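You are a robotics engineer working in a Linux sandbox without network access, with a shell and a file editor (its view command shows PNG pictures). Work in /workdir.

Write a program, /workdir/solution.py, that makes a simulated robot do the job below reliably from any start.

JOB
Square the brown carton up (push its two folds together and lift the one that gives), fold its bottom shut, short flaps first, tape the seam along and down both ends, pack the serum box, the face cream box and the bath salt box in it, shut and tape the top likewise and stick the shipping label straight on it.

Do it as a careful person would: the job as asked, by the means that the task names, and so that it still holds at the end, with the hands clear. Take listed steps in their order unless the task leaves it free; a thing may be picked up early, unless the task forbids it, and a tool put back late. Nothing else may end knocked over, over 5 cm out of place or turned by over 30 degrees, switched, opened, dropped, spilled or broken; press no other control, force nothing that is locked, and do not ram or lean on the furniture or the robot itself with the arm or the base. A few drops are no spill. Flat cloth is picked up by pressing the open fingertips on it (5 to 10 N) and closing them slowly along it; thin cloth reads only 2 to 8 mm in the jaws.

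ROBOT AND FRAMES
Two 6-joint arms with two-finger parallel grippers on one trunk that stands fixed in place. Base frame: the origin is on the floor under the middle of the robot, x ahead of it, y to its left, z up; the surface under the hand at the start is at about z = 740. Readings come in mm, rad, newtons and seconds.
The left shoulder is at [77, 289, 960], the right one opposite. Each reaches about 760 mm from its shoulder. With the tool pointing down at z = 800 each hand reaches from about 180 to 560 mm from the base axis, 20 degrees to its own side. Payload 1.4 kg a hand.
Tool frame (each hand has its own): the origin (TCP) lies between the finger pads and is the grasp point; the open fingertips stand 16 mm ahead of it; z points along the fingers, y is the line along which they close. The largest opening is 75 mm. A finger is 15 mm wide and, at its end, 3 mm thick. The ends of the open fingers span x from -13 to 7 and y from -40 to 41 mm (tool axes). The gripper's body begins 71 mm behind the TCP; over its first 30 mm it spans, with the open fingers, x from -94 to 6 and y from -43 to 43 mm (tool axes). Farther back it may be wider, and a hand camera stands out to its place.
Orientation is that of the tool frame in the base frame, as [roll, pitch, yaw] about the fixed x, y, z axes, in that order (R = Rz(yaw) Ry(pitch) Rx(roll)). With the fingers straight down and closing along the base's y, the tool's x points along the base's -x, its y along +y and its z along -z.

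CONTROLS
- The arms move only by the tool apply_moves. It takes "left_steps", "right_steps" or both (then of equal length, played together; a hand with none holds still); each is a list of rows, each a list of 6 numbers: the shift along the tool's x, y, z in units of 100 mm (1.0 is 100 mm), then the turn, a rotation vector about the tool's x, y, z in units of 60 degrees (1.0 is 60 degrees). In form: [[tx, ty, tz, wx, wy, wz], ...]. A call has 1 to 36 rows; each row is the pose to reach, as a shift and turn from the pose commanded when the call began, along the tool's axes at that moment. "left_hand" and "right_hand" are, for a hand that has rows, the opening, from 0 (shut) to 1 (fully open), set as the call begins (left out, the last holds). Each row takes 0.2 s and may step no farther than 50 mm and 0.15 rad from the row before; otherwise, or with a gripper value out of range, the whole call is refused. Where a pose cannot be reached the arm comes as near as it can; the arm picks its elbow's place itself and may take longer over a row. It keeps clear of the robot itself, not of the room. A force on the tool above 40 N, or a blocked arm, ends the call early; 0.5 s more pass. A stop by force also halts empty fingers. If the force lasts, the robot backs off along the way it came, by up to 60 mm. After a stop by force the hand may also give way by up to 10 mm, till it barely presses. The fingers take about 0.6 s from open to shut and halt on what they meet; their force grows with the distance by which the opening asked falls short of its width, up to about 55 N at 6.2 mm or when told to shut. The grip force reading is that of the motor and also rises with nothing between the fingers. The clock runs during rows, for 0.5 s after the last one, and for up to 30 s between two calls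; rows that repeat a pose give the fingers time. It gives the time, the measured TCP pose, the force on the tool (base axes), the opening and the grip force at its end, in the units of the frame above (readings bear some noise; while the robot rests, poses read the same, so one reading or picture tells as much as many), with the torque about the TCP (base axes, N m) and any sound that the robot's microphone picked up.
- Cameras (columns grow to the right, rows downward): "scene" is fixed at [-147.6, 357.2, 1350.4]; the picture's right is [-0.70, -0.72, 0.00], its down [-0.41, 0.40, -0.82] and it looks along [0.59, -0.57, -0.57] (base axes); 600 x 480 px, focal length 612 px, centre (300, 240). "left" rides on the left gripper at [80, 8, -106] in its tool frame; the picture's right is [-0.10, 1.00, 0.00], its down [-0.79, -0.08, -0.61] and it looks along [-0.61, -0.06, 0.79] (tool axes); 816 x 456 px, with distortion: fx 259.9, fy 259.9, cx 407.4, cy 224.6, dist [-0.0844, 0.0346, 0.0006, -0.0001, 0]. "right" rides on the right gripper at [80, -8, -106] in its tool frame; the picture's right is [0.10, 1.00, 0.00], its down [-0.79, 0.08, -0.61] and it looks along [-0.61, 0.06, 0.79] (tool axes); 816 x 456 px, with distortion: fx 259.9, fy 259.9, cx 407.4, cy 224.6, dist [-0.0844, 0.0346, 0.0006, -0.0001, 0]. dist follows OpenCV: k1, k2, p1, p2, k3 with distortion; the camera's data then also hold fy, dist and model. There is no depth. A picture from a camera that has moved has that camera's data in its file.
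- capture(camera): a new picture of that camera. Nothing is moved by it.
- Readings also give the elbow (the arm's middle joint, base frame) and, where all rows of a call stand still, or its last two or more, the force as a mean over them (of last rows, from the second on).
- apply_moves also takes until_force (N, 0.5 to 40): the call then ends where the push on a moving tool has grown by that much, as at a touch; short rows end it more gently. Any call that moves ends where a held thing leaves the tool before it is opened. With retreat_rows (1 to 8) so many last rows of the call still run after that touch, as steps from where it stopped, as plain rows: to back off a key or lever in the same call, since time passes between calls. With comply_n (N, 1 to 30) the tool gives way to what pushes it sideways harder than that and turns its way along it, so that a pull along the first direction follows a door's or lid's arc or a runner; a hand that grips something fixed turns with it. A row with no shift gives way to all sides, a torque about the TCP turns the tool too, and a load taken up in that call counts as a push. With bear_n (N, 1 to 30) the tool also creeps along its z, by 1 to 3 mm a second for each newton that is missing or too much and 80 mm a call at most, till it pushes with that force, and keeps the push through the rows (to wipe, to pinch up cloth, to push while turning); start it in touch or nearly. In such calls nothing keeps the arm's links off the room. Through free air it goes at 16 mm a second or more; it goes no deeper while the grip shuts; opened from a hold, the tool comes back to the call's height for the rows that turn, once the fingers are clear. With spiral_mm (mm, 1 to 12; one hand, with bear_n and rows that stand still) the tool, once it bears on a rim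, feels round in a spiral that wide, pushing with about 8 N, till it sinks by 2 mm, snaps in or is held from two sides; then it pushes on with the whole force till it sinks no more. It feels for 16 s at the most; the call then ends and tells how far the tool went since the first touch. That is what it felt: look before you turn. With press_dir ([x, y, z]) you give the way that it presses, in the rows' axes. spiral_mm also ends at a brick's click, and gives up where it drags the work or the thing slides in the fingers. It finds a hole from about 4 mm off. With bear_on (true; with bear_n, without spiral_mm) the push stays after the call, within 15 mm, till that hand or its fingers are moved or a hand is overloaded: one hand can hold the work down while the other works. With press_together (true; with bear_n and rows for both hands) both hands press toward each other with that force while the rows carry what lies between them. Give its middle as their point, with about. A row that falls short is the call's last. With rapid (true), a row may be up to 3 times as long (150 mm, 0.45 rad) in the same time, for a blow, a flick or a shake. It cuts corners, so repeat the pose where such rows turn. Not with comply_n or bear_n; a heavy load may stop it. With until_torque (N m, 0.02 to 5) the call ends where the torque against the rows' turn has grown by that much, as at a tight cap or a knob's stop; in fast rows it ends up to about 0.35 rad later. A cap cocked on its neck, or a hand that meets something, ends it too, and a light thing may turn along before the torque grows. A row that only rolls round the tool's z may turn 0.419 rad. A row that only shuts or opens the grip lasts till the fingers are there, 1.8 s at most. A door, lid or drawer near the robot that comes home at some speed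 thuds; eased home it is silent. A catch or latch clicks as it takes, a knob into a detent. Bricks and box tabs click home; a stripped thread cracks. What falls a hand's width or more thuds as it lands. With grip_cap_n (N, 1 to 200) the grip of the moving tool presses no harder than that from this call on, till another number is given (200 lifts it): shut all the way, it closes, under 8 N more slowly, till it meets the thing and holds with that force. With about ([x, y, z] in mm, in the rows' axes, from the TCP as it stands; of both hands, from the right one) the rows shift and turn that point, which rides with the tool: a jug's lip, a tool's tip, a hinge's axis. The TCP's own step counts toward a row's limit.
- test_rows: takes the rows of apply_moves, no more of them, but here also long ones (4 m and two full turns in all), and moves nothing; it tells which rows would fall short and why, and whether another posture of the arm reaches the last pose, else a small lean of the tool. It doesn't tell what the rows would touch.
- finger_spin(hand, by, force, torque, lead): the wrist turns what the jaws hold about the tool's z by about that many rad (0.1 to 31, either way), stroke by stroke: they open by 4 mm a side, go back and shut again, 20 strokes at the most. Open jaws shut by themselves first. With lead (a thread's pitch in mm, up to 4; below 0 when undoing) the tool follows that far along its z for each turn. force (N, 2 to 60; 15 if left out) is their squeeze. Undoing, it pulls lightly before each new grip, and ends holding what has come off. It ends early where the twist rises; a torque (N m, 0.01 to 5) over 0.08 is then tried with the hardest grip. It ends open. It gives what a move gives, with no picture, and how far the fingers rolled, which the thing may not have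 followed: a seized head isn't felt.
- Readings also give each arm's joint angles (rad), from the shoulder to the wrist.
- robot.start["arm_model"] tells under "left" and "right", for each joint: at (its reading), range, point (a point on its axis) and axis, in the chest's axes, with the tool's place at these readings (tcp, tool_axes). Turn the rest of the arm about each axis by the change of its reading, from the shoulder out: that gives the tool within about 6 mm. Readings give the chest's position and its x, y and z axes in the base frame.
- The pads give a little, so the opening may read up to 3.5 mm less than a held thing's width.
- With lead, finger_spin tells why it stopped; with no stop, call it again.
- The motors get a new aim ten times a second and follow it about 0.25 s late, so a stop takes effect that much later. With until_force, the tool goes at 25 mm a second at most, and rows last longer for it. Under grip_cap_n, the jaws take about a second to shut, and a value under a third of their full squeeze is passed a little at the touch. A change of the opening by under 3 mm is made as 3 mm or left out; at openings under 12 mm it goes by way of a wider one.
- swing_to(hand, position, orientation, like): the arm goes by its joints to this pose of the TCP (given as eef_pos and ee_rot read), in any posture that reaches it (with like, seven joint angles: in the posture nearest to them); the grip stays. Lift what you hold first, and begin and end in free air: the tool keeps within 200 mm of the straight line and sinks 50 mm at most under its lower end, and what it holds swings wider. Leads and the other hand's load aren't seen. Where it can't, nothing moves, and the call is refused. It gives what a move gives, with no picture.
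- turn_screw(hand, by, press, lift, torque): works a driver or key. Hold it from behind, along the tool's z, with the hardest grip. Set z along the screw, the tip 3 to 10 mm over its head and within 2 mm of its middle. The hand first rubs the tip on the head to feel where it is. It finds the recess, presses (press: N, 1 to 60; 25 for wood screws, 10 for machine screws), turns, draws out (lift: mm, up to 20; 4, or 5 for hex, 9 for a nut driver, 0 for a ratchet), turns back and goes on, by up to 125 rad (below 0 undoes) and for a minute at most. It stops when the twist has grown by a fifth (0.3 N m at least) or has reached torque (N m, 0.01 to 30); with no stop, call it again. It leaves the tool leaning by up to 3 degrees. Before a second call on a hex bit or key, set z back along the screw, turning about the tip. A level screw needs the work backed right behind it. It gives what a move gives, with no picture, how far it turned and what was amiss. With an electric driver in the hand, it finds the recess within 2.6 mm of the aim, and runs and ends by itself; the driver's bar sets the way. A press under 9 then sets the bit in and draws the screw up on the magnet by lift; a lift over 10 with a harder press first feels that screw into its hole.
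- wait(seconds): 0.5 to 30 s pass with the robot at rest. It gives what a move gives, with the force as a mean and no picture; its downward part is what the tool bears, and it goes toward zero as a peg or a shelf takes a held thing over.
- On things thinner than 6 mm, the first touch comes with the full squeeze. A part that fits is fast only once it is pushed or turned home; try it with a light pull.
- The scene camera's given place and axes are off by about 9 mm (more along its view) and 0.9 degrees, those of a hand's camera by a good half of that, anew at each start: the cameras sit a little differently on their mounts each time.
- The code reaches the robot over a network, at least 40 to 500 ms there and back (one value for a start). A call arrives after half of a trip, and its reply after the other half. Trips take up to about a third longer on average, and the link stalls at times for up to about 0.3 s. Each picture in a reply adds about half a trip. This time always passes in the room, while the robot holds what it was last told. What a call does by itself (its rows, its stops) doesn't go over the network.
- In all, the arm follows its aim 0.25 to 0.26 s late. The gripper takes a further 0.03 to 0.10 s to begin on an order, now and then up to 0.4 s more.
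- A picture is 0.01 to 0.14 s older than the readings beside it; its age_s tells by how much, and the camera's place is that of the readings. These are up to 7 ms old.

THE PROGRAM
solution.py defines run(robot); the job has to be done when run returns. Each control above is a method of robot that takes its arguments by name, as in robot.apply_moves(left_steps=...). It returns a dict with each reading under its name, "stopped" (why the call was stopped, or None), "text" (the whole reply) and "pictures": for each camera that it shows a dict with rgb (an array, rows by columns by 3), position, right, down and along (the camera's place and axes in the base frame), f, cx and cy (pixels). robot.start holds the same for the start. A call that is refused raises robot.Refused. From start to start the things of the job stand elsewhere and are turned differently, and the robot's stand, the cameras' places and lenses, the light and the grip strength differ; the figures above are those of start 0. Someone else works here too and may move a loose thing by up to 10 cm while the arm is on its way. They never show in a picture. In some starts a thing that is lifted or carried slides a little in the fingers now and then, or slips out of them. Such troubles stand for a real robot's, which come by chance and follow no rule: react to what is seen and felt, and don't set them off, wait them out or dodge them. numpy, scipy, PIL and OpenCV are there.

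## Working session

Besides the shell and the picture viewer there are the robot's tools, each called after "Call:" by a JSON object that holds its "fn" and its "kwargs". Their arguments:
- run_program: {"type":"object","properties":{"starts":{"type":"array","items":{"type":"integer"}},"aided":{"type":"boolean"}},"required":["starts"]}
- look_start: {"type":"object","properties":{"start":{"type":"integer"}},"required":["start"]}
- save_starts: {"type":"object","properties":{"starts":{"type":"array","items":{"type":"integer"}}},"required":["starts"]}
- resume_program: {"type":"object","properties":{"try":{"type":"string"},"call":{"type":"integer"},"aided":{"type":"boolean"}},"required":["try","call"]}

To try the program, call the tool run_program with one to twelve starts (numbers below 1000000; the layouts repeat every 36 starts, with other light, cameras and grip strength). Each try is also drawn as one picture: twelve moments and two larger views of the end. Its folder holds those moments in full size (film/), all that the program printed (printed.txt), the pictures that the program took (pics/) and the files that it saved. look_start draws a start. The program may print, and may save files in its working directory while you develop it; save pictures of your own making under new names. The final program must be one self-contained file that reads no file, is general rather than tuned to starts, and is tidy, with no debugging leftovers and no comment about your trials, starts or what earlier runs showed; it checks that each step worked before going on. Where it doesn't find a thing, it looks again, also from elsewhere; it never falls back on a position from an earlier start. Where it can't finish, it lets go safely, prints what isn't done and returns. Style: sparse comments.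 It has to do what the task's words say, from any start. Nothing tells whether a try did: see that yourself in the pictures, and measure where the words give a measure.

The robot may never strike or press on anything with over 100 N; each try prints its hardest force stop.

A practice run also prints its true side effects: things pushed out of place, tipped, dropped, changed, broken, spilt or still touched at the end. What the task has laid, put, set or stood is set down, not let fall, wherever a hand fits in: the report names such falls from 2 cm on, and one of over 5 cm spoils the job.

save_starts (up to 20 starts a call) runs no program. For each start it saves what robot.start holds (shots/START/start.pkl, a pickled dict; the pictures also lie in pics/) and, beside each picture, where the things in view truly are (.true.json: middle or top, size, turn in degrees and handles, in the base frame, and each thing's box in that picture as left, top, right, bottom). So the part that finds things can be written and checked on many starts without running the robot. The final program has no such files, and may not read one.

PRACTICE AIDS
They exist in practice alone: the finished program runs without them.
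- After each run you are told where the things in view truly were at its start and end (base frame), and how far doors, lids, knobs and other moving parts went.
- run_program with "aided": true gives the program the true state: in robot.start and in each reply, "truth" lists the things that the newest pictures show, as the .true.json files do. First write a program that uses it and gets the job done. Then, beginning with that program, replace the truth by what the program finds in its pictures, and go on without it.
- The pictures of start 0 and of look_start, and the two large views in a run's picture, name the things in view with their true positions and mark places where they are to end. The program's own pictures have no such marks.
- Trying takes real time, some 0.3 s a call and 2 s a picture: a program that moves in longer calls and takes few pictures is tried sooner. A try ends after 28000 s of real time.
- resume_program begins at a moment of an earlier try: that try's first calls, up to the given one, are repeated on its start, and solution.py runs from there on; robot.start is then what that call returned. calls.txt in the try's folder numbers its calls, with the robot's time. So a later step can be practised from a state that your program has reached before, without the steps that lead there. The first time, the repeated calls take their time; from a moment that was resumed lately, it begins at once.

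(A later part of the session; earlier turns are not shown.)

```bash
cd /workdir; cat lib/d_tape.py lib/f_turn.py
```

```text
from c_flaps import *


# ---------------------------------------------------------------- the tape gun

ROLLER = np.array([141.5, -50.5, 29.0])
GUN_BALLS = np.array([[141.5, -50.5, 29, 24], [118, -26, 29, 26], [-45, -17, 29, 21], [-90, -17, 29, 21], [-138, -17, 29, 21]] +
                     [[*(26 * heading(a) + [36.5, 9, 29]), 32] for a in range(0, 360, 72)])
# The roller's way in legs of (along the carton, height over the rim, pitch of the handle, push along, push down).
TAPE_RUN = dict(near=[(160, -68, 85, 0, 0)],
                up=[(131, -66, 85, 0, 0), (125.5, -62, 85, -4, -0.5), (125.5, -58, 85, -5, -1), (125.5, -5, 85, -4.5, -1)],
                over=[(124, 9, 85, -3, -1.5), (119, 18, 85, -1, -1), (106, 18, 85, -0.5, 0), (100, 15, 85, -0.5, 5), (45, 15, 88, -0.5, 8)],
                along=[(-30, 15, 70, 0, 8), (-100, 15, 42, 0, 7), (-110, 15, 40, 0, 5), (-120, 15, 39, -1, 2.5), (-132, 13, 38, -1, 0)],
                off=[(-133, -8, 37, 0, 0)],
                down=[(-125.5, -10, 37, 4.5, 0.5), (-125.5, -13, 37, 4.5, 0.5), (-125.5, -66, 37, 4.5, 0.5)],
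                cut=[(-125.5, up, pitch, 4.5, 0.5) for up, pitch in ((-69, 49), (-70, 55), (-69, 59), (-66, 62), (-62, 65))],
                away=[(-165, -50, 55, 0, 0), (-170, 25, 60, 0, 0)])


def gun_grasp(flipped=1, along=-55.0, tilt=15.0):
    return pose(np.multiply.outer(along, X) + [0, -17, 22], rot(Y, -tilt) @ frame(-Z, -X) @ rot(Z, 180 * flipped))


def moved_balls(T, balls):
    points = T[..., None, :3, 3] + spun(T[..., None, :, :], balls[:, :3])
    return np.concatenate([points, np.broadcast_to(balls[:, 3:], points.shape[:-1] + (1,))], -1)


def places_in(xs, ys, yaws):
    return np.array(list(itertools.product(xs, ys, yaws)), float)


TAPING = gun_grasp()
CARRYING = gun_grasp(*places_in((0, 1), (-55, -75), (0, 10, 20, 30)).T)


class Taper(Folder):
    def carry_ways(self, places):
        """Ways to grasp the gun where it lies and to let it go at each of the places."""
        ends = np.stack(np.broadcast_arrays(placed(self.places["gun"]), placed(places)), 1)
        T = (ends[:, None] @ CARRYING[:, None]).reshape(-1, 2, 4, 4)
        w = Ways(self.right, np.concatenate([T, T @ pose([0, 0, -70])], 1), 46, len(T))
        w.bonus = -0.5 * np.abs(dot(w.T[:, 0, :3, 2], heading(self.places["gun"][2])) - 0.2)
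        return w.clear("room", self.things("gun", "flat carton"), 20)

    def parking(self):
        """A place for the gun, away from the work, where the hand can take it the way that it tapes."""
        now = self.places["gun"]
        P = places_in(np.arange(max(self.edge + 75, 330), 540, 30), np.arange(now[1] - 80, -520, 30), range(0, 80, 10))
        T = placed(P) @ TAPING
        w = Ways(self.right, np.stack([T, T @ pose([0, 0, -70])], 1), 46, len(P)).clear("room", self.things("gun", "flat carton"), 20)
        balls = moved_balls(placed(P), GUN_BALLS)
        margin = np.min([w.by_group(len(P), 1), self.carry_ways(P).by_group(len(P), len(CARRYING)), clearance(balls, self.things("gun")) / 20], 0)
        best = np.argmax(np.minimum(margin, 1.1) - 0.002 * np.maximum((balls[..., 1] + balls[..., 3]).max(1), -640) + 0.05 * np.minimum(margin, 2))
        trace('parking', P[best], margin[best])  #D
        return P[best]

    def take_gun(self, grasp):
        at = lambda: placed(self.places["gun"]) @ grasp
        self.approach("gun", lambda: self.reach("right", at() @ pose([0, 0, -70]), 46), ["right"], 18)
        T, D = at(), inv(grasp)
        self.go(mm=20, right=[T @ pose([0, 0, -45]), T])
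        self.go(grips=dict(right=0), hold=3, options=dict(grip_cap_n=200))
        self.show('gun gripped')  #D
        if not 15 < self.right.opening < 28:
            raise Failed("the gun is not in the hand")
        self.grasp, self.gun_place = grasp, self.places.pop("gun")
        self.right.hold(moved_balls(D, GUN_BALLS), 5.0, put(D, [10, 0, 25]), put(D, ROLLER))
        self.right.width = 24.0
        self.go(mm=25, right=shifted(T, 80 * Z))

    def put_gun(self, place):
        T = placed(place) @ self.grasp
        self.travel(self.around(), right=shifted(T, 70 * Z))
        self.go(mm=14, hold=1, right=[shifted(T, 12 * Z), (T, -2 * Z)])
        self.right.release()
        self.places["gun"] = place
        self.go(rows=2, right=T)
        self.go(grips=dict(right=46), hold=2)
        self.go(right=T @ pose([0, 0, -70]))

    def drop_check(self):
        """After a mishap with the gun: lays it down, or finds it if it has left the hand."""
        if len(self.right.held) and self.right.opening > 15:
            return self.put_gun(self.gun_place)
        if len(self.right.held):
            gun = self.right.at @ inv(self.grasp)
            self.places["gun"] = np.r_[gun[:2, 3], bearing(gun[:3, 0])]
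            self.right.release()
            self.withdraw()
        self.locate("gun")

    def move_gun(self, place):
        def act():
            w = self.carry_ways(place[None])
            w.best()
            self.take_gun(CARRYING[w.index[0]])
            self.put_gun(place)

        def review():
            if len(self.right.held) or not self.spot("gun", self.look("right"), 25, 14):
                self.drop_check()

        there = lambda p: np.linalg.norm(p[:2] - place[:2]) < 18 and abs(wrap(p[2] - place[2])) < 7
        self.persist(act, review, lambda: there(self.places["gun"]))

    def gun_gap(self, w, key, run):
        return np.min([ball_gap(w.balls[:, key], one) for one in self.right.balls(self.right.solve(np.array(run))[0])], 0)

    def hold_ways(self, c, run):
        """Where the left hand can press both long flaps down, a finger on each, clear of the gun's run."""
        flip, lean, side, twist = np.array(list(itertools.product((1, -1), (20, 30, 40, 50), (-6, 0, 6), (-12, 0, 12))), float).T
        R = rot(Z, twist) @ rot(-c.v, lean) @ rot(c.u, side) @ frame(-Z, flip[:, None] * c.u)
        w = Ways(self.left, pose(c.point(-68, 0) + np.array([62, 5])[:, None] * Z - (R @ TIP)[:, None], R[:, None]), 30)
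        w.bonus -= (0.04 * np.abs(side) + 0.02 * np.abs(twist) + 0.01 * lean)[w.index]
        w.margins["gun"] = self.gun_gap(w, 1, run) / 45
        return w.clear("room", self.room(), 25)

    def beside_ways(self, c, run):
        """Where the left hand can press on the far flap while the gun passes."""
        w = Ways(self.left, np.concatenate([fingertip_paths(c.point(u, 57, 3)[None], Z[None], facing=0.6) for u in (-75, -45, -15)]))
        w.margins["gun"] = (self.gun_gap(w, 0, run) + 8) / 40
        w.bonus += -0.5 * w.T[:, 0, 2, 2] - 0.3 * apart(w.T[:, 0], self.left.goal)[1]
        return w.slope([c.flap("B", 90)], [0]).clear("room", self.room(), 25)

    def tape_run(self, c):
        def key(u, up, pitch, along, down):
            R = frame(-c.v, np.cos(np.radians(pitch)) * c.u - np.sin(np.radians(pitch)) * Z)
            return pose(c.point(u, 0, up - 1) - R @ ROLLER, R) @ TAPING, along * c.u - down * Z

        return {name: [key(*k) for k in leg] for name, leg in TAPE_RUN.items()}

    def lay_tape(self):
        """While the left hand holds the flaps shut, the gun rolls up one end wall, along the seam and down the other."""
        c = self.carton
        run = self.tape_run(c)
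        poses = lambda *legs: [T for leg in legs for T, _ in run[leg]]
        above, down = self.hold_ways(c, poses("up", "over")).best()
        self.approach_carton(lambda: self.travel(self.around(), dict(left=72), left=above), ["left"])
        self.go(mm=10, left=[(blend(above, down, 0.4), -4 * Z), (down, -12 * Z)])
        self.go(grips=dict(left=26), hold=2, left=(down, -14 * Z))
        self.show('held')  #D
        if self.left.at[2, 3] > down[2, 3] + 12:
            raise Failed("the flaps do not go down")
        c.angle.update(F=90.0, B=90.0)
        self.travel(self.around(), right=poses("near")[0])
        self.heard = ""
        for leg in ("up", "over"):
            self.go(mm=10, right=run[leg])
            self.roller(leg)  #D
        if "rip" not in self.heard:
            raise Failed("the tape does not take")
        press = self.beside_ways(c, poses("over")[-1:] + poses("along", "down", "cut")).best()[0]
        self.go(mm=10, left=[down, shifted(down, 22 * Z)])
        self.go(grips=dict(left=0), left=shifted(press, 22 * Z))
        self.go(mm=10, rows=2, left=[press, (press, -12 * Z)])
        for leg in ("along", "off", "down"):
            self.go(mm=10, right=run[leg])
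            self.roller(leg)  #D
        for T, force in run["cut"] + [(T, 1.8 * force) for T, force in run["cut"][1:]]:
            if self.heard.endswith("snap"):
                break
            self.go(right=(T, force))
            self.roller('cut')  #D
        if not self.heard.endswith("snap"):
            raise Failed("the tape is not cut")
        self.go(mm=14, right=run["away"])
        self.go(left=[press, shifted(press, 35 * Z)])
        self.taped = True

    def tape(self):
        def act():
            if not len(self.right.held):
                T = placed(self.places["gun"]) @ TAPING
                if self.right.solve(np.array([T, T @ pose([0, 0, -70])]))[1].min() < 0.08:
                    self.move_gun(self.parking())
                self.take_gun(TAPING)
            self.lay_tape()
            self.put_gun(self.gun_place)

        def review():
            if len(self.right.held) or not self.spot("gun", self.look("right"), 25, 14):
                self.back_off()
                self.drop_check()
            self.track()

        self.taped = False
        self.persist(act, review, lambda: self.taped and self.folded("FB", 80))

    def back_off(self):
        """Takes the gun straight up and off the carton."""
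        if len(self.right.held) and self.right.opening > 15:
            at = self.right.at
            off = put(at, self.right.lever) - self.carton.point(0, 0, -150)
            with contextlib.suppress(Stopped):
                self.go(mm=12, right=[at, shifted(at, 45 * unit(off))])
from d_tape import *


# ---------------------------------------------------------------- turning and shifting the carton

MOVABLE = ("flat carton", *SIZES)
CORNERS = np.array([[x, y, z] for x in (-113.5, 113.5) for y in (-78.5, 78.5) for z in (-54, 126)])
# Places of the standing carton at which both arms can fold and tape it, the handiest first.
STANDS = np.array([[445, -180, -52], [440, -200, -53], [430, -220, -55], [418, -238, -57], [405, -252, -58.0]])


def rolled(yaw, roll):
    """The carton's axes; at a roll of 90 it stands bottom up, at 180 it lies open to the robot."""
    return rot(heading(yaw), -roll) @ np.column_stack([heading(yaw), -Z, heading(yaw + 90)])


def resting(corners, R):
    return TABLE - (corners @ R.T)[:, 2].min()


def ground_balls(u0, u1, v0, v1, up=10.0):
    """Small spheres along the outline of a rectangle."""
    P = pieces(rectangle(u0, u1, v0, v1, up))[0]
    return np.c_[P, np.full(len(P), 5.0)]


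class Turner(Taper):
    def choose_stand(self):
        gap = clearance(moved_balls(placed(STANDS), ground_balls(-114, 114, -79, 79)), self.things(*MOVABLE))
        self.stand = STANDS[np.argmax(np.minimum(gap, 50) - 3 * np.arange(len(STANDS)))]
        trace('stand', self.stand, gap)  #D

    def tip_ways(self, place, rim, *but):
        grid = np.array(list(itertools.product((8, 16, 24), (-30, -15, 0, 15, 30), (1, -1), (-15, 0, 15))), float)
        first, skew, flip, aside = grid[grid[:, 1] * grid[:, 2] >= -15].T
        corners, keys = CORNERS * [1, 1, 0] + np.outer(np.where(CORNERS[:, 2] > 0, 126, TABLE + 50 - rim), Z), []
        for roll, share, lift in ((0, 1, 0), (15, 0.7, 0), (35, 0.3, 10), (60, 0.1, 12), (88, -0.25, 14), (90, -0.25, -2)):
            x, y, yaw = place + (self.stand - place) * roll / 90
            K = rolled(yaw, 180 + roll)
            H = rot(heading(yaw), -share * first) @ K
            R = rot(H[:, :, 1], skew) @ frame(-H[:, :, 2], -flip[:, None] * H[:, :, 0])
            hinge = np.r_[x, y, resting(corners, K) + lift] + K @ [0, 76.75, 50.5] + np.outer(aside, K[:, 0])
            if not keys:
                keys += [pose(hinge + 58 * K[:, 2] + back * R[:, :, 2], R) for back in (-60, 0)]
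            keys.append(pose(hinge + 58 * rot(heading(yaw), -0.7 * share * first) @ K[:, 2], R))
        w = Ways(self.right, np.stack(keys, 1), 40)
        w.bonus -= (0.015 * first + 0.005 * np.abs(skew) + 0.005 * np.abs(aside))[w.index]
        return w.clear("room", self.room(*but), 25)

    def tip_up(self):
        """Takes the lying carton by its upper flap and stands it up, that flap on top."""
        c = self.carton
        T = self.tip_ways(c.state[:3], c.rim).best()
        self.approach_carton(lambda: self.reach("right", T[0], 46), ["right"])
        self.go(mm=15, right=T[1])
        self.go(rows=3, hold=1, grips=dict(right=0), options=dict(grip_cap_n=25), right=[T[1], T[2]])
        self.show('gripped')  #D
        self.go(mm=16, rad=0.08, hold=1, right=T[3:])
        self.show('stands')  #D
        self.carton = Carton(self.stand, c.rim)
        self.go(grips=dict(right=40), hold=3, options=dict(grip_cap_n=200))
        self.go(mm=20, right=shifted(T[-1], 65 * Z))

    def lying_place(self, *but):
        """Where the carton can be laid down and taken up again."""
        P = places_in(np.arange(max(self.edge + 135, 440), 545, 20), np.arange(-300, -110, 30), (-90, -78, -65))
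        margin = np.minimum(clearance(moved_balls(placed(P), ground_balls(-125, 125, -140, 75)), self.things(*but)) / 30, 1.2)
        cost = np.linalg.norm(P - self.stand, axis=1) / 500
        for i in np.flatnonzero(margin > 0.5 * margin.max()):
            margin[i] = min(margin[i], self.tip_ways(P[i], ON_BOTTOM, *but).margin())
        trace('lying', P[np.argmax(margin - cost)], margin[np.argmax(margin - cost)])  #D
        return P[np.argmax(margin - cost)]

    def lay_over(self, place, squeeze=5.0):
        """Pinches both end walls and rolls the carton away from the robot onto its side."""
        c, pivot, yaw = self.carton, np.array([0.0, 50.0, 6.0]), place[2]
        end = place[:2] + (rolled(yaw, 180) @ pivot)[:2]
        stages = [(c.centre + (rolled(c.yaw, 90) @ pivot)[:2], c.yaw, 90, 0)]
        stages += [(end + s * heading(yaw + 90)[:2], yaw, roll, push)
                   for roll, s, push in ((90, -105, 0), (108, -105, 0.3), (128, -58, 1), (150, 8, 1), (165, 12, 0.3), (180, 0, 0.3))]
        P = np.array([np.r_[p, resting(CORNERS - pivot, rolled(y, roll))] for p, y, roll, _ in stages])
        yaws, rolls, push = np.array([s[1:] for s in stages], float).T
        walls = [box(p + rolled(y, r) @ ([0, 0, 36] - pivot), rolled(y, r), [113.5, 85, 95]) for p, y, r in zip(P, yaws, rolls)]
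        along = np.interp(rolls, [90, 140, 180], [-0.6, 0.4, 0])
        turns = np.array([rot(Z, k * (yaws - yaw)) @ rot(heading(yaw), -a * along) for k in (1, 0.6) for a in (0, 20, 40)])
        paths, out = {}, {h: -SIDE[h] * heading(yaws) for h in HANDS}
        for h, n in out.items():
            w = Ways(self.arms[h], fingertip_paths(P + 113.5 * n, n, turns, 0.2))
            w.margins["corner"] = np.abs(dot(w.T[..., :3, 1], n)).min(1) / 0.4
            w.bonus += 0.6 * rotvec(w.T[:, 1, :3, :3] @ np.swapaxes(w.T[:, 3, :3, :3], 1, 2)) @ heading(yaw)
            paths[h] = w.slope(walls, range(len(P))).clear("room", self.room(), 20).best()
        near = {h: shifted(T[0], 30 * out[h][0]) for h, T in paths.items()}
        self.approach_carton(lambda: self.travel(self.around(), dict.fromkeys(HANDS, 0), **near), HANDS)
        self.go(mm=12, **{h: shifted(T[0], 3 * out[h][0]) for h, T in paths.items()})
        keys = {h: [(T, -squeeze * n - p * Z) for T, n, p in zip(paths[h], out[h], push)] for h in HANDS}
        self.go(rows=4, hold=1, **{h: k[0] for h, k in keys.items()})
        self.show('pinch')  #D
        self.carton = Lying(place, ON_BOTTOM)
        self.go(mm=16, hold=1, **{h: k[1:] for h, k in keys.items()})
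        self.show('lying')  #D
        self.go(rows=3, **{h: [T[-1], shifted(T[-1], 30 * out[h][-1] + 10 * Z)] for h, T in paths.items()})

    def shift_ways(self, hand, c, goal):
        skew, flip, aside = places_in((-30, -15, 0, 15, 30), (1, -1), (-30, 0, 30)).T
        paths = []
        for name in "FB":
            keys = []
            for one in (c, goal):
                d, n = one.flap_axes(name, c.angle[name])
                T = pose(one.hinge(name)[0] + 45 * d + np.outer(aside, one.u), rot(n, skew) @ frame(-d, flip[:, None] * one.u))
                keys += [T @ pose([0, 0, -62]), T][::1 if one is c else -1]
            paths.append(np.stack(keys, 1))
        w = Ways(self.arms[hand], np.concatenate(paths), 36)
        w.bonus -= np.tile(0.006 * np.abs(skew) + 0.006 * np.abs(aside), 2)[w.index]
        return w.clear("flaps", [c.flap(k) for k in "LR"], 15, [0, 1]).clear("room", self.room(), 25)

    def shift(self):
        """Slides the standing carton to its place by one of its long flaps."""
        c = self.carton
        w = max((self.shift_ways(h, c, Carton(self.stand, c.rim)) for h in HANDS), key=lambda w: w.score()[0])
        hand, T = w.arm.hand, w.best()
        self.approach_carton(lambda: self.reach(hand, T[0], 36), [hand])
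        self.go(mm=18, **{hand: T[1]})
        self.go(grips={hand: 0}, hold=4, options=dict(grip_cap_n=25))
        self.go(mm=10, rad=0.05, hold=1, **{hand: [shifted(T[1], 4 * Z), shifted(T[2], 4 * Z), T[2]]})
        self.show('shifted')  #D
        c.state = np.r_[self.stand, c.state[3:]]
        self.go(grips={hand: 36}, hold=2, options=dict(grip_cap_n=200))
        self.go(mm=22, **{hand: T[3]})

    def track_either(self, *others):
        """Tracks the carton, and failing that, tries the other ways in which it may have come to rest."""
        for c in (self.carton, *others):
            self.carton = c
            with contextlib.suppress(Failed):
                return self.track()
        raise Failed("the carton is not to be seen")

    def stand_up(self):
        lying = self.carton
        self.persist(self.tip_up, lambda: self.track_either(lying), lambda: not isinstance(self.carton, Lying))
        placed_well = lambda: np.linalg.norm(self.carton.centre - self.stand[:2]) < 16 and abs(self.carton.yaw - self.stand[2]) < 3.5
        self.persist(self.shift, self.track, placed_well)

    def turn_over(self):
        standing, place = self.carton, self.lying_place()
        self.persist(lambda: self.lay_over(place), lambda: self.track_either(standing), lambda: isinstance(self.carton, Lying))
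        self.stand_up()
```

```bash
cd /workdir; cat lib/g_pack.py lib/h_square.py
```

```text
from f_turn import *


# ---------------------------------------------------------------- the boxes

# Each box's turn and its way down as (height over the floor, across the carton, lean). The short flaps need both ends free.
PACKED = {"bath salt box": (180, [(198, 8, 20), (143, 16, 24), (93, 28, 26), (22, 37, 26), (0, 38, 26)]),
          "face cream box": (180, [(198, -5, 12), (143, -10, 6), (93, -16, 2), (30, -19, 0), (0, -12, 0)]),
          "serum box": (-90, [(198, -5, 0), (143, -5, 0), (93, -5, 0), (63, -5, 0), (41, -5, 0)])}
FLOOR = TABLE + 7


def box_grasps(size, tilts, leans=(0,), offsets=(0,)):
    """Tool poses round the box's middle, closing across its width."""
    turns = (0, 90, 180, 270) if size[0] == size[1] else (0, 180)
    grid = np.array(list(itertools.product(turns, tilts, leans, offsets)), float)
    turn, tilt, lean, offset = grid.T
    T = pose(np.outer(offset, X) + (size[2] / 2 - 3) * Z, rot(X, lean) @ rot(Y, tilt) @ frame(-Z, X))
    return pose(R=rot(Z, turn)) @ T, grid


def box_balls(size):
    r = min(size[1], size[2]) / 2
    return np.array([[x, y, 0, r * 1.15] for x in np.linspace(-1, 1, 3) * (size[0] / 2 - r) for y in (r - size[1] / 2, size[1] / 2 - r)])


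def box_at(name, p):
    return placed(p, TABLE + SIZES[name][2] / 2)


def gape(name, spare=22):
    return min(SIZES[name][1] + spare, 75)


class Packer(Turner):
    def pick_ways(self, hand, name, places, G, boxes):
        T = (box_at(name, places)[..., None, :, :] @ G).reshape(-1, 4, 4)
        w = Ways(self.arms[hand], np.stack([T @ pose([0, 0, -55]), T], 1), gape(name), len(T))
        return w.clear("room", boxes, 10)

    def packing(self, name, c):
        """Grasps of a box and, for each, the right hand's best way down into the carton."""
        size, (turn, way) = SIZES[name], PACKED[name]
        G, grid = box_grasps(size, (-10, -5, 0, 5, 10), offsets=(8, 16) if turn < 0 else (-8, 0, 8))
        keys = []
        for height, across, lean in way:
            R = rot(c.u, lean) @ rot(Z, c.yaw + turn)
            keys.append(pose(np.r_[c.point(0, across)[:2], FLOOR + height + np.abs(R[2]) @ size / 2], R))
        w = Ways(self.right, np.array(keys)[None] @ (pose(R=rot(Z, -grid[:, 0])) @ G)[:, None], gape(name, 9))
        w.bonus = -0.01 * np.abs(grid[w.index][:, [1, 3]]).sum(1)
        w.clear("carton", c.parts(), 7)
        return G[w.index], w

    def pack_plan(self, name):
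        G, into = self.packing(name, self.carton)
        w = self.pick_ways("right", name, self.places[name], G, self.around(name))
        w.margins["into"] = 1.3 + 2 * (into.score()[w.index] - into.score().max())
        w.prune()
        trace('pack', name, w, (into, w.index[0]))  #D
        return w.margin(), G[w.index[0]], into.T[w.index[0]]

    def restow(self, name, zones, urge):
        """Moves a box to a spot outside the zones; urge is how much it counts that the right hand can pack it from there."""
        size, now, boxes = SIZES[name], self.places[name], self.around(name)
        P = places_in(np.arange(self.edge + 50, 560, 25), np.arange(-90, self.leftmost + 130, 25), range(0, 90 if size[0] == size[1] else 180, 30))
        balls = moved_balls(box_at(name, P), box_balls(size))
        gap = np.minimum(clearance(balls, boxes[1:]), clearance(balls, zones) + 18)
        P, gap = P[gap > min(18, gap.max() - 1)], gap[gap > min(18, gap.max() - 1)]
        upright = self.carton or Carton(self.stand, ON_BOTTOM, F=-10, B=-10)
        G, into = self.packing(name, upright)
        G = G[into.score() > into.score().max() - 0.02][:4]
        later = self.pick_ways("right", name, P, G, self.room(name, "flat carton") + upright.bulk()).by_group(len(P), len(G))
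        worth = urge * (later > 0.7) * np.minimum(later, 1.2) + np.minimum(gap, 40) / 100 - np.linalg.norm((P - now)[:, :2], axis=1) / 1000
        order = np.argsort(-worth)[:60]
        P, worth = np.r_[P[order], P[order] + 180 * Z], np.tile(worth[order], 2)
        G, grid = box_grasps(size, (0, 15, 30, 45), (-12, 0, 12), (0,) if size[0] < 80 else (-15, 0, 15))
        level = pose(G[:, :3, 3], rot(Z, grid[:, 0]) @ rot(X, -grid[:, 2]) @ rot(Z, -grid[:, 0]) @ G[:, :3, :3])
        plans = []
        for hand in HANDS:
            up = self.pick_ways(hand, name, now, G, boxes)
            up.bonus = -np.abs(grid[up.index]) @ [0, 0.004, 0.03, 0.005]
            up.prune(8)
            down = self.pick_ways(hand, name, P, level[up.index], boxes)
            i, j = np.divmod(down.index, len(up.index))
            down.margins["pick"], down.bonus = up.margin(j), up.bonus[j] + worth[i]
            i, j = divmod(down.prune().index[0], len(up.index))
            plans.append((down.score()[0] - 9 * (down.margin() < 0), down, G[up.index[j]], P[i]))
        _, down, grasp, spot = max(plans, key=lambda plan: plan[0])
        hand, (above, T) = down.arm.hand, down.best()
        trace('restow', name, hand, spot)  #D
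        self.pick(hand, name, grasp)
        self.travel(self.around(), **{hand: shifted(T, 45 * Z)})
        self.let_go(hand, name, [above, shifted(T, 14 * Z), T], 22)
        self.places[name] = spot

    def pick(self, hand, name, grasp):
        arm, size, at = self.arms[hand], SIZES[name], lambda: box_at(name, self.places[name]) @ grasp
        self.approach(name, lambda: self.reach(hand, at() @ pose([0, 0, -55]), gape(name)), [hand], 16)
        T, D = at(), inv(grasp)
        self.go(mm=20, **{hand: [T @ pose([0, 0, -40]), T]})
        self.go(grips={hand: 0}, hold=6, options=dict(grip_cap_n=12))
        self.show('grip')  #D
        if abs(arm.opening - size[1] + 1) > 6:
            raise Failed(f"the {name} is not in the hand")
        arm.hold(moved_balls(D, box_balls(size)), 1.0, D[:3, 3])
        arm.width, self.carried = size[1], (arm, name, T, self.places.pop(name))
        self.go(mm=25, **{hand: shifted(T, 50 * Z)})

    def let_go(self, hand, name, path, spare):
        arm = self.arms[hand]
        self.go(mm=16, **{hand: list(path[1:-1])})
        self.go(mm=8, hold=1, **{hand: (path[-1], -2 * Z)})
        self.show('down')  #D
        if arm.at[2, 3] > path[-1][2, 3] + 16:
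            self.go(mm=22, **{hand: list(path[-2::-1])})
            raise Failed(f"the {name} does not go down")
        arm.release()
        self.carried = None
        self.go(grips={hand: gape(name, spare)}, hold=3, options=dict(grip_cap_n=200), **{hand: path[-1]})
        self.go(mm=22, **{hand: list(path[-2::-1])})

    def box_check(self, name):
        """After a mishap with a box: puts it back, or finds it if it has left the hand."""
        if self.carried:
            (arm, _, T, place), self.carried = self.carried, None
            if arm.opening > SIZES[name][1] - 8:
                self.go(**{arm.hand: shifted(arm.at, np.clip(self.carton.rim + 135 - arm.at[2, 3], 0, 200) * Z if self.over_carton(arm) else 0)})
                self.travel(self.around(), **{arm.hand: shifted(T, 45 * Z)})
                self.let_go(arm.hand, name, [T @ pose([0, 0, -55]), shifted(T, 14 * Z), T], 22)
                self.places[name] = place
                return
            arm.release()
            if self.over_carton(arm):
                return
            self.places[name] = np.r_[arm.at[:2, 3], place[2]]
        if name in self.places:
            self.locate(name)

    def over_carton(self, arm):
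        c = self.carton
        return c and (np.abs((arm.at[:3, 3] - c.point(0, 0)) @ np.c_[c.u, c.v]) < [105, 70]).all()

    def clear_away(self, zones):
        blocks = lambda name: clearance(moved_balls(box_at(name, self.places[name]), box_balls(SIZES[name])), zones) < -4
        for name in sorted(SIZES, key=lambda name: -self.places[name][1]):
            self.persist(lambda: self.restow(name, zones, 0.8), lambda: (self.carried or blocks(name)) and self.box_check(name),
                         lambda: not blocks(name))

    def pack(self, name):
        def act():
            if self.pack_plan(name)[0] < 0.55:
                self.restow(name, [], 3.0)
            _, grasp, path = self.pack_plan(name)
            self.pick("right", name, grasp)
            self.travel(self.around(), right=path[0])
            self.let_go("right", name, path, 9)

        def review():
            self.box_check(name)
            self.track()

        self.persist(act, review, lambda: name not in self.places, 5)
from g_pack import *


# ---------------------------------------------------------------- squaring the carton up

FLAT_MIDDLE = pose([75, 0, 0])
FLAT_BALLS = ground_balls(-110, 260, -126, 126)
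OPENING_ANGLES = np.array([0.0, 30, 60, 90, 108, 136])


def backing_poses():
    """The left fingertips on the table at the near fold, in the flat carton's frame."""
    tilt, pitch, twist = places_in((32, 40), (0, 12), (-15, 0, 15)).T
    R = rot(Z, twist) @ rot(X, pitch) @ rot(Y, -tilt) @ frame(-Z, -Y)
    return touching(np.array([[-134.0, 0, 35], [-112, 0, 0]]), Z, R[:, None]), -0.01 * (tilt + pitch + np.abs(twist))


def lifting_poses(angles):
    """The right fingertips at the far fold as it rises."""
    pitch, twist = places_in((0, 12, 24), (-15, 0, 15)).T
    a, lean = np.radians(angles), np.interp(angles, [80, 108], [0, 25])
    tips = np.c_[112 + 150 * np.cos(a) + np.interp(angles, [0, 15], [0, 3]) + 0.15 * lean, 0 * a, np.maximum(150 * np.sin(a) - 2.5, 2)]
    R = rot(Y, -lean) @ (rot(Z, twist) @ rot(X, pitch))[:, None] @ frame(-Z, -Y)
    return touching(tips, Z, R), -0.01 * (pitch + np.abs(twist))


def between(a, b, steps):
    """Places of the flat carton on its way from a to each of b, turning about its middle."""
    a, b = (np.r_["-1", p[..., :2] + 75 * heading(p[..., 2])[..., :2], p[..., 2:]] for p in (a, b))
    P = a + np.linspace(0, 1, steps)[:, None] * (b - a)[..., None, :]
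    return P - 75 * heading(P[..., 2])


class Squarer(Packer):
    def square_ways(self, places, *but):
        ways = []
        for arm, (local, bonus) in ((self.left, backing_poses()), (self.right, lifting_poses(OPENING_ANGLES))):
            T = (placed(places)[..., None, None, :, :] @ local).reshape(-1, local.shape[1], 4, 4)
            w = Ways(arm, T, 0.0, len(T))
            w.bonus, w.size = bonus[w.index % len(local)], len(local)
            ways.append(w.clear("room", self.things("flat carton", *but), 20, slice(2)))
        return ways

    def flat_margins(self, P, *but):
        """How well the carton can be squared up and tipped at each of these places."""
        things = self.things("flat carton", *but)
        support = np.minimum(P[:, 0] - 85, np.minimum(P[:, 0] - 135 * heading(P[:, 2])[:, 0], P[:, 0] + 200 * heading(P[:, 2])[:, 0]) - 10)
        margin = np.min([w.by_group(len(P), w.size) for w in self.square_ways(P, *but)] +
                        [1 + (support - self.edge) / 30, clearance(moved_balls(placed(P), ground_balls(-175, 100, -126, 126, 55)), things) / 15], 0)
        for i in np.flatnonzero(margin > min(0.6, margin.max() - 0.1)):
            margin[i] = min(margin[i], self.tip_ways(P[i] - 20 * heading(P[i, 2]), ON_FLAPS, "flat carton", *but).margin() + 0.1)
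        return margin

    def flat_place(self):
        now = self.places["flat carton"]
        P = np.r_[[now], places_in(range(430, 531, 25), range(-300, -90, 25), (-98, -90, -82, -74, -66))]
        path = moved_balls(placed(between(now, P, 5)), FLAT_BALLS)
        gaps = clearance(path, self.things(*MOVABLE))
        margin = np.minimum(self.flat_margins(P, *SIZES), 1 + np.min(gaps - np.minimum(gaps[:, :1], 25), 1) / 15)
        in_the_way = sum(clearance(path, [outline(name, self.places[name])]).min(1) < 10 for name in SIZES)
        in_the_way = in_the_way + sum(np.linalg.norm(P[:, :2] - 170 * heading(P[:, 2])[:, :2] - self.places[name][:2], axis=1) < 105 for name in SIZES)
        worth = np.minimum(margin, 1.05) - 0.03 * in_the_way - np.linalg.norm((P - now) * [1, 1, 2], axis=1) / 2000 - np.abs(P[:, 2] + 75) / 400
        worth[0] += 0.15
        trace('flat', now, P[worth.argmax()], margin[worth.argmax()])  #D
        return P[worth.argmax()]

    def drag_ways(self, hand, path, spots):
        points = [(placed(path) @ np.r_[u, v, 11, 1])[:, :3] for u, v in spots]
        w = Ways(self.arms[hand], np.concatenate([fingertip_paths(p, np.tile(Z, (len(p), 1)), facing=0.6) for p in points]))
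        w.bonus -= 0.8 * w.T[:, 0, 2, 2]
        return w.clear("room", self.things("flat carton"), 20).slope([outline("flat carton", p) for p in path], range(len(path)), 0.1)

    def drag(self, goal):
        """Slides the flat carton under the fingertips: with both hands, which turns it too, or else with the right."""
        now = self.places["flat carton"]
        path = between(now, goal, 4)
        ways = [self.drag_ways("left", path, [(-75, -25), (-75, 25), (-30, 0)]), self.drag_ways("right", path, [(225, 0), (170, 0)])]
        if min(w.margin() for w in ways) > 0.35:
            paths = dict(zip(HANDS, best_pair(*ways, (0, -1))))
        else:
            path = between(now, path[-1] + 75 * (heading(goal[2]) - heading(now[2])) + (now - goal) * Z, 4)
            paths = dict(right=self.drag_ways("right", path, [(75, 0)]).best())
        above = {"left": resting_pose("left"), **{h: shifted(T[0], 45 * Z) for h, T in paths.items()}}
        self.approach("flat carton", lambda: self.travel(self.around(), dict.fromkeys(paths, 0), **above), list(paths), 25)
        self.go(mm=12, rows=3, **{h: [T[0], (T[0], -6 * Z)] for h, T in paths.items()})
        pull = {h: 2 * unit(T[-1][:3, 3] - T[0][:3, 3] + 1e-3) for h, T in paths.items()}
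        self.go(mm=14, hold=2, **{h: [(K, pull[h] - 6 * Z) for K in T[1:-1]] + [(T[-1], -6 * Z)] for h, T in paths.items()})
        self.show('dragged')  #D
        self.places["flat carton"] = path[-1]
        self.go(rows=2, **{h: [T[-1], shifted(T[-1], 45 * Z)] for h, T in paths.items()})

    def arrange(self):
        """Makes room: the gun and the boxes go aside, and the flat carton to where both hands reach its folds."""
        self.leftmost = max(self.places[name][1] for name in SIZES)
        self.gun_home = self.places["gun"]
        self.move_gun(self.parking())
        self.choose_stand()
        goal, now = self.flat_place(), self.places["flat carton"]
        zones = [box(*(lambda T: (T[:3, 3], T[:3, :3]))(placed(p) @ pose(middle)), half) for p, middle, half in (
            (goal, [-150, 0, 0], [75, 85, 60]), (goal, [50, 0, 0], [225, 140, 60]), (self.stand, [0, 0, 0], [150, 115, 60]),
            (self.lying_place(*MOVABLE), [0, -32, 0], [150, 130, 60]), *((p, [75, 0, 0], [193, 134, 60]) for p in between(now, goal, 5)[1:] if goal is not now))]
        self.clear_away(zones)

        def well_placed():
            p = self.places["flat carton"]
            return np.linalg.norm((p - goal) * [1, 1, 2]) < 12 or self.flat_margins(p[None])[0] > 0.7

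        self.persist(lambda: self.drag(goal), lambda: self.locate("flat carton"), well_placed, 5)

    def square(self):
        """Pushes the two folds together, lifts the far one and takes it past upright, since the creases spring back."""
        flat = self.carton is None
        place, first = (self.places["flat carton"], 0.0) if flat else (self.carton.state[:3], 90 - self.carton.shear)
        F, u = placed(place), heading(place[2])
        left, right = self.square_ways(place[None])
        above, back = left.best()
        right.best()
        lifted = lambda angle: F @ lifting_poses(np.array([angle]))[0][right.index[0], 0]
        near = dict(left=above, right=shifted(lifted(first), 24 * u + 35 * Z))
        go = lambda: self.travel(self.around(), dict.fromkeys(HANDS, 0), **near)
        self.approach("flat carton", go, HANDS, 7) if flat else self.approach_carton(go, HANDS)
        self.go(mm=12, left=[shifted(back, -22 * u), (shifted(back, -22 * u), -4 * Z)], right=shifted(lifted(first), 24 * u))
        self.go(rows=4, hold=1, left=(back, 4 * u - 5 * Z), right=(lifted(first), -(5 if flat else 1) * u))
        self.show('touch')  #D
        if flat:
            back = pose(self.left.at[:3, 3], back[:3, :3])
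            fold = pose(self.right.at[:3, 3], lifted(0)[:3, :3])
            slip = (fold[:3, 3] - lifted(0)[:3, 3]) @ u
            F = shifted(F, slip * u)
            for force, lift in ((8, 10), (11, 20), (15, 20), (19, 20), (23, 21), (27, 24)):
                self.go(rows=2, left=(back, force * u - (5 + force / 10) * Z), right=(shifted(fold, lift * Z), (0.5 + force * lift / 370) * Z - force * u))
                self.show(f'{force}')  #D
                went = self.right.at[:3, 3] - fold[:3, 3]
                if went @ u < -25:
                    raise Failed("the fingers slip off the fold")
                if went[2] > lift + 7:
                    break
            first = np.degrees(np.arcsin(np.clip(went[2] / 150, 0.15, 0.9)))
        push = lambda angle, force: (lifted(angle), -force * unit(u * (220 + 150 * np.cos(np.radians(angle))) + 150 * np.sin(np.radians(angle)) * Z))
        self.go(rows=4, left=(back, 4 * u - 4 * Z), right=push(first + 1, 4))
        self.show('eased')  #D
        self.carton = Lying(np.r_[F[:2, 3], place[2]], ON_FLAPS)
        self.places.pop("flat carton", None)
        self.go(left=(back, 2 * u - 4 * Z), right=[push(a, 3) for a in np.arange(90, first + 4, -10.0)[::-1]] + [(lifted(99), -2 * u - Z)])
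        self.show('99')  #D
        self.go(left=[shifted(back, 10 * Z - 14 * u), shifted(back, 70 * Z - 60 * u), shifted(back, 150 * Z - 130 * u)])
        self.go(right=[(lifted(108), -2 * u - 2 * Z)] + [(lifted(a), -0.5 * u - 3 * Z) for a in (117, 126, 136)], hold=1)
        self.show('136')  #D
        self.call("wait", seconds=self.creasing)
        self.creasing += 8
        self.go(right=[shifted(lifted(a), 4 * u) for a in range(126, 69, -11)] + [shifted(lifted(70), 25 * u + 40 * Z)])

    def track_squared(self):
        c = self.carton
        if c is None:
            return self.locate("flat carton")
        views = self.sight(c.middle(), 340)
        fits = []
        for shear in (0, 15, 35, 55):
            c.state = np.r_[c.state[:3], shear, 0, 0, 0, 0]
            fits.append(follow(views, c, 60, 12, self.things()))
            fits[-1] = self.tracked(views, 60, 12, *fits[-1])  #D
            if fits[-1][1] > 0.45:
                break
        c.state, share, _ = max(fits, key=lambda f: f[1])
        if share < 0.33:
            self.places["flat carton"], self.carton = c.state[:3], None
            if not self.spot("flat carton", views, 130, 30):
                self.carton = Lying(self.places.pop("flat carton"), ON_FLAPS)
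                self.track()

    def square_up(self):
        self.arrange()
        self.creasing = 9.0
        self.persist(self.square, self.track_squared, lambda: self.carton and self.carton.shear < 4)
        self.stand_up()
```

```bash
cd /workdir; cat lib/i_label.py lib/j_job.py lib/dev.py
```

```text
from h_square import *


# ---------------------------------------------------------------- the label

# The fingers' way as (ahead, up): off the feeder from the label's free end, and down onto the flap from the carton's middle.
PEEL = np.array([(0, 1), (-10, 21), (-40, 51), (-100, 71)], float)
LAY = np.array([(-42, 97), (-42, 60), (-52, 37), (-57, 22), (-85, 18), (-120, 42)], float)
LABEL_BESIDE = 37.0


class Labeller(Squarer):
    def label_poses(self, start, way, keys):
        pitch, flip = np.array(list(itertools.product((22, 16, 10), (1, -1))), float).T
        side = np.cross(Z, way)
        return pose(start + keys[:, :1] * way + keys[:, 1:] * Z, frame(rot(side, pitch) @ way, flip[:, None] * side)[:, None])

    def peel_poses(self):
        p = self.places["label"]
        T = self.label_poses(put(placed(p), [-59, 0, 76]), heading(p[2]), PEEL)
        return np.concatenate([T[:, :1] @ pose([0, 0, -50]), T], 1)

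    def lay_label(self):
        """Peels the label off its feeder and lays it along the far flap, its hanging end first."""
        c = self.carton
        lay = self.label_poses(c.point(0, LABEL_BESIDE), c.u, LAY)
        w = Ways(self.left, np.concatenate([self.peel_poses(), lay], 1), 26)
        w.bonus = -0.1 * w.index
        w.clear("room", TOP + c.bulk(), 12, slice(5)).clear("things", self.things("label"), 12, slice(5)).best()
        lay, peel = lay[w.index[0]], lambda: self.peel_poses()[w.index[0]]
        self.approach("label", lambda: self.reach("left", peel()[0], 26), ["left"], 16)
        self.go(mm=12, hold=1, left=[peel()[0], peel()[1]])
        self.go(grips=dict(left=0), hold=3, options=dict(grip_cap_n=200))
        self.show('label pinched')  #D
        self.go(mm=8, left=list(peel()[2:]))
        self.left.hold(np.array([[x, 0, z, 30.0] for x in (-20, 20) for z in (50, 100)]))
        try:
            self.go(left=shifted(self.left.goal, 50 * Z))
            self.travel(self.around(), left=lay[0])
            self.go(mm=8, hold=1, left=list(lay[1:4]))
            self.show('label down')  #D
        finally:
            self.left.release()
        self.go(grips=dict(left=14), hold=2)
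        self.go(mm=8, left=list(lay[4:]))

    def find_label(self):
        """The label's place on the carton, if it lies there."""
        c, shape = self.carton, label_shape(ON_BOTTOM - TABLE + 2, 0.0)
        views = self.sight(c.point(0, 20), 280, slant=2.0)
        plain = [v.filtered("plain") for v in views]
        p, score = search(plain, shape, np.r_[c.point(0, LABEL_BESIDE)[:2], c.yaw], 70, 45, 1)[0]
        p, share, _ = fit(plain, shape.model, p, shape.spread)
        trace('label on carton', (p[:2] - c.centre) @ np.c_[c.u, c.v][:2], p[2] - c.yaw, share, score)  #D
        self.label_place = p if share > 0.3 and score > 0.5 else None

    def press_label(self):
        points = put(placed(self.label_place, ON_BOTTOM + 2), [[x, 0, 0] for x in (42, 0, -42)])
        w = Ways(self.left, fingertip_paths(points, np.tile(Z, (3, 1)), facing=0.7))
        w.bonus -= w.T[:, 0, 2, 2]
        keys = w.slope([self.carton.bulk()[0]] * 3, range(3)).clear("room", self.room(), 25).best()
        self.reach("left", shifted(keys[0], 30 * Z), 0)
        for T in keys:
            self.go(mm=12, rows=2, left=[shifted(T, 18 * Z), T, (T, -7 * Z), (T, -7 * Z), T, shifted(T, 18 * Z)])

    def label(self):
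        def review():
            self.find_label()
            if self.label_place is None:
                self.locate("label")

        self.label_place = None
        self.persist(self.lay_label, review, lambda: self.label_place is not None, 3)
        self.persist(self.press_label, self.find_label)
from i_label import *


# ---------------------------------------------------------------- the job

class Job(Labeller):
    carried = None

    def pack_all(self):
        self.open_wide()
        for name in PACKED:
            self.pack(name)

    def steps(self):
        return [("finding the things", self.survey),
                ("squaring the carton up", self.square_up),
                ("folding its bottom shut", self.fold_flaps),
                ("taping its bottom", self.tape),
                ("turning it upright", self.turn_over),
                ("packing the boxes", self.pack_all),
                ("folding its top shut", self.fold_flaps),
                ("taping its top", self.tape),
                ("sticking the label on", self.label)]

    def tidy_up(self):
        """Sets down what the hands hold, puts the gun back and takes the hands away."""
        chores = [("setting the box down", lambda: self.carried and self.box_check(self.carried[1])),
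                  ("laying the tape gun down", lambda: len(self.right.held) and (self.back_off(), self.drop_check())),
                  ("putting the tape gun back", lambda: hasattr(self, "gun_home") and self.move_gun(self.gun_home)),
                  ("clearing the hands", lambda: self.travel(self.around(), **{h: resting_pose(h) for h in HANDS}))]
        return [name for name, chore in chores if not self.works(name, chore)]

    def works(self, name, step):
        try:
            trace('=====', name)  #D
            step()
            return True
        except (Failed, self.robot.Refused) as why:
            print(f"{name} failed: {why}")
            return False

    def run(self):
        steps = self.steps()
        while steps and self.works(*steps[0]):
            steps.pop(0)
        if steps:
            self.works("letting go", self.withdraw)
        undone = [name for name, _ in steps] + self.tidy_up()
        print("not done: " + ", ".join(undone) if undone else "done")


def run(robot):
    Job(robot).run()
"""Development-only helpers: logging, truth comparison, dry runs."""
import sys, pickle, time, os, zlib
sys.path.insert(0,'/workdir/w')
from j_job import *
np.set_printoptions(precision=1,suppress=True,linewidth=200)
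TRUE={"flat carton":("brown carton",0),"gun":("red tape gun",0),"label":("shipping label",90),**{n:(n,0) for n in SIZES}}
R1=lambda x: np.round(np.asarray(x,float),1).tolist()
R0=lambda x: np.round(np.asarray(x,float)).astype(int).tolist()
class Dev(Job):
    fallback=True; n=0; t=0; G=np.eye(4); truth={}; nview=0
    def __init__(s,robot):
        super().__init__(robot); s.all_truth={t['name']:t for t in robot.start.get('truth',[])}; s.t0=time.time()
    def resume(s,state):
        s.__dict__.update(pickle.load(open('/workdir/runs/'+state+'.pkl','rb'))); return s
    def call(s,name,**args):
        r=super().call(name,**args); s.n+=1; s.t=r.get('t',s.t)
        if r.get('truth'): s.truth={**s.truth,**{t['name']:t for t in r['truth']}}; s.all_truth.update(s.truth)
        extra=[l for l in r['text'].split('\n') if l and not l.startswith(('left_','right_','chest','t:','stops so far','stopped')) and 'allow a turn' not in l and name!='capture']
        if r['stopped'] or extra: print('   #',s.n,r['stopped'] or '',*[e[:160] for e in extra],flush=True)
        return r
    def works(s,name,step):
        print(f'[{s.n}] t={s.t} real={time.time()-s.t0:.0f} cpu={time.process_time():.0f}',end=''); s.save(); return super().works(name,step)
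    def save(s):
        if not isinstance(s,Dry): pickle.dump({k:v for k,v in s.__dict__.items() if k not in('robot',)},open(f'state{s.n}.pkl','wb'))
    def look(s,*hands):
        s.truth={}; return super().look(*hands)
    def log(s,kind,views,**more):
        V=[]
        for v in views:
            d=copy.copy(v.__dict__); d['png']=cv2.imencode('.png',d.pop('rgb'))[1]; d.pop('log'); d.pop('free'); V.append(d)
        pickle.dump(dict(kind=kind,views=V,truth=s.truth,G=s.G,things=s.things(),places=s.places,carton=s.carton,**more),open(f'log{s.n}_{kind}.pkl','wb')); s.save()
    def true_place(s,name,truth=None):
        n,d=TRUE[name]; t=(truth or s.truth).get(n)
        if t: return np.r_[put(s.G,t['centre'])[:2],t['yaw']+d+bearing(s.G[:,0])]
    def surveyed(s,found,views):
        N=[n for n in found if s.true_place(n,s.all_truth) is not None and n!='gun' and is_sure(n,*found[n][1:])]
        if len(N)>1:
            A=np.array([s.true_place(n,s.all_truth)[:2] for n in N]); B=np.array([found[n][0][:2] for n in N]); a,b=A-A.mean(0),B-B.mean(0)
            th=np.degrees(np.arctan2((a[:,0]*b[:,1]-a[:,1]*b[:,0]).sum(),(a*b).sum()))
            s.G=pose(np.r_[B.mean(0),0],rot(Z,th))@pose(np.r_[-A.mean(0),0]); print('    gauge',R0(B.mean(0)-A.mean(0)),R1(th),'edge',s.edge)
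        for n,f in found.items():
            t=s.true_place(n,s.all_truth); print('   ',n,R0(f[0]),None if t is None else R1(np.r_[(f[0]-t)[:2],wrap(f[0][2]-t[2],SHAPES[n].period)]),np.round(f[1:],2).tolist())
        s.truth=s.all_truth; s.log('survey',views,edge=s.edge,clutter=s.clutter)
    def spotted(s,name,views,span,turn,p,marks):
        t=s.true_place(name); s.log('spot',views,name=name,span=span,turn=turn,p=p,marks=marks,true=t); e=None
        if t is not None: e=np.r_[(p-t)[:2],wrap(p[2]-t[2],SHAPES[name].period)]
        print(f'[{s.n}] spot',name,span,R0(p),'err',None if e is None else R1(e),np.round(marks,2).tolist(),flush=True)
        if s.fallback and e is not None and (np.abs(e*[1,1,2]).max()>11 or not is_sure(name,*marks)) and np.abs(t-s.places[name])[:2].max()<span:
            print('    TRUTH USED'); return p-e,(1,99,1)
        return p,marks
    def true_carton(s):
        c=s.carton; T=s.truth; end='bottom' if c.rim>900 else 'top'
        fl={k:T.get(f'brown carton {k} {end} flap') for k in('left','right','front','back')}; fl={k:t for k,t in fl.items() if t}
        lg=[k for k in('front','back') if k in fl]; sh=[k for k in('left','right') if k in fl]
        if not lg or not sh or len(lg)+len(sh)<3: return None
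        piv={k:put(s.G,t['pivot']) for k,t in fl.items()}; ax={k:spun(s.G,t['axis']) for k,t in fl.items()}
        mid=np.mean([piv[k] for k in (lg if len(lg)==2 else sh)],0)
        u=unit(piv['left']-piv['right']) if len(sh)==2 else unit(ax[lg[0]]); u=u*np.sign(u@c.u); yaw=bearing(u); v=heading(yaw+90)
        lying=abs(ax[sh[0]][2])>.3; up=Z if lying else v
        w=unit(piv['front']-piv['back']) if len(lg)==2 else unit(ax[sh[0]]); w=w*np.sign(w@up); shear=np.degrees(np.arcsin(w@u))
        ang=dict(c.angle)
        for k in sh: ang['R' if (piv[k]-mid)@u>0 else 'L']=fl[k]['now']
        for k in lg: ang['B' if (piv[k]-mid)@up>0 else 'F']=fl[k]['now']
        if lying!=isinstance(c,Lying): print('    TRUE lying',lying); return None
        if lying: mid=mid+(50.5 if len(lg)==2 else 46.5)*v-76.7*w
        elif abs(mid[2]-c.rim)>12: print('    TRUE rim',mid[2]); return None
        return np.r_[mid[:2],yaw,shear,[ang[k] for k in 'LRFB']]
    def tracked(s,views,span,turn,p,share,count):
        t=s.true_carton(); s.log('track',views,span=span,turn=turn,p=p,marks=(share,count),true=t)
        print(f'[{s.n}] t={s.t} track',type(s.carton).__name__,R0(p),'err',None if t is None else R0(p-t),round(share,2),count,flush=True)
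        if s.fallback and t is not None and (np.abs((p-t)*[1,1,2,2,1,1,1,1]).max()>10 or share<.34):
            print('    TRUTH USED'); return t,1,99
        return p,share,count
    def confirmed(s,views,p,share,count):
        t=s.true_carton(); s.log('confirm',views,p=p,marks=(share,count),true=t)
        print(f'[{s.n}] confirm',R0((p-s.carton.state)[:3]),round(share,2),count,'true',None if t is None else R0((t-s.carton.state)[:3]),flush=True)
        if s.fallback and t is not None: return t,1,99
        return p,share,count
    def show(s,tag=''):
        o=f'[{s.n}] t={s.t} {tag}'
        for h,a in s.arms.items():
            o+=f' | {h[0]} p={R0(a.at[:3,3])} e={R0(a.at[:3,3]-a.goal[:3,3])}/{np.degrees(apart(a.at,a.goal)[1]):.0f} W={R0(a.exerted())} o={a.opening}'
        print(o.replace(', ',','),flush=True)
    def roller(s,tag):
        c=s.carton; d=put(s.right.at,s.right.lever)-c.point(0,0); G=s.right.at@inv(s.grasp)
        print(f'[{s.n}] {tag} roller',round(d@c.u),round(d@c.v),round(d[2]),'beta',round(np.degrees(np.arctan2(-G[2,0],G[:3,0]@c.u))),flush=True)
class Stub:
    class Refused(Exception): pass
    def __init__(s): s.start=pickle.load(open('/workdir/shots/19/start.pkl','rb'))
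class Dry(Dev):
    """no robot: the arms arrive where they're told and the things stay as believed"""
    quiet=True
    def call(s,name,**args):
        s.n+=1
        if name=='apply_moves':
            k=max(len(v) for kk,v in args.items() if kk.endswith('_steps')); s.t=round(s.t+k*.2+.9,1)
            for a in s.arms.values():
                a.q=a.aim; a.opening=a.width
            if s.right.width==0 and s.fake: s.right.opening=s.fake
            if s.left.width==0 and s.fake: s.left.opening=s.fake
        return {'stopped':None,'text':'heard: rip, snap','pictures':{}}
    fake=0
    def pick(s,hand,name,grasp): s.fake=SIZES[name][1]; super().pick(hand,name,grasp); s.fake=0
    def take_gun(s,g): s.fake=22; super().take_gun(g); s.fake=0
    def look(s,*hands): s.t+=.5*len(hands); s.nview+=len(hands); return []
    def spot(s,*a,**k): return True
    def track(s): s.sight(s.carton.middle(),340)
    def track_squared(s): s.track()
    def approach_carton(s,go,hands): go(); s.look(*hands)
    def find_label(s): s.sight(s.carton.point(0,20),280,slant=2.0); s.label_place=np.r_[s.carton.point(0,37)[:2],s.carton.yaw]
    def show(s,tag=''): pass
    def roller(s,tag): pass
    def survey(s):
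        D=pickle.load(open(f'/workdir/w/layout{s.layout}.pkl','rb')); s.places=dict(D['T']); s.edge=D['edge']; s.clutter=D['cl']
        s.places['label'][2]=wrap(s.places['label'][2],180)
        s.travel(UNSEEN,**{h:fk(h,SURVEY[-1]) for h in HANDS})
    def curve(s,*a,**k):
        Q,short=super().curve(*a,**k)
        if short>8: print('    CURVE short',round(float(short)),sys._getframe(2).f_code.co_name,sys._getframe(3).f_code.co_name,sys._getframe(4).f_code.co_name)
        return Q,short
if __name__=='__main__':
    for k in sys.argv[1:]:
        print('######## layout',k); j=Dry(Stub()); j.layout=k; j.run(); print('views',j.nview,'calls',j.n,'t',j.t)
```

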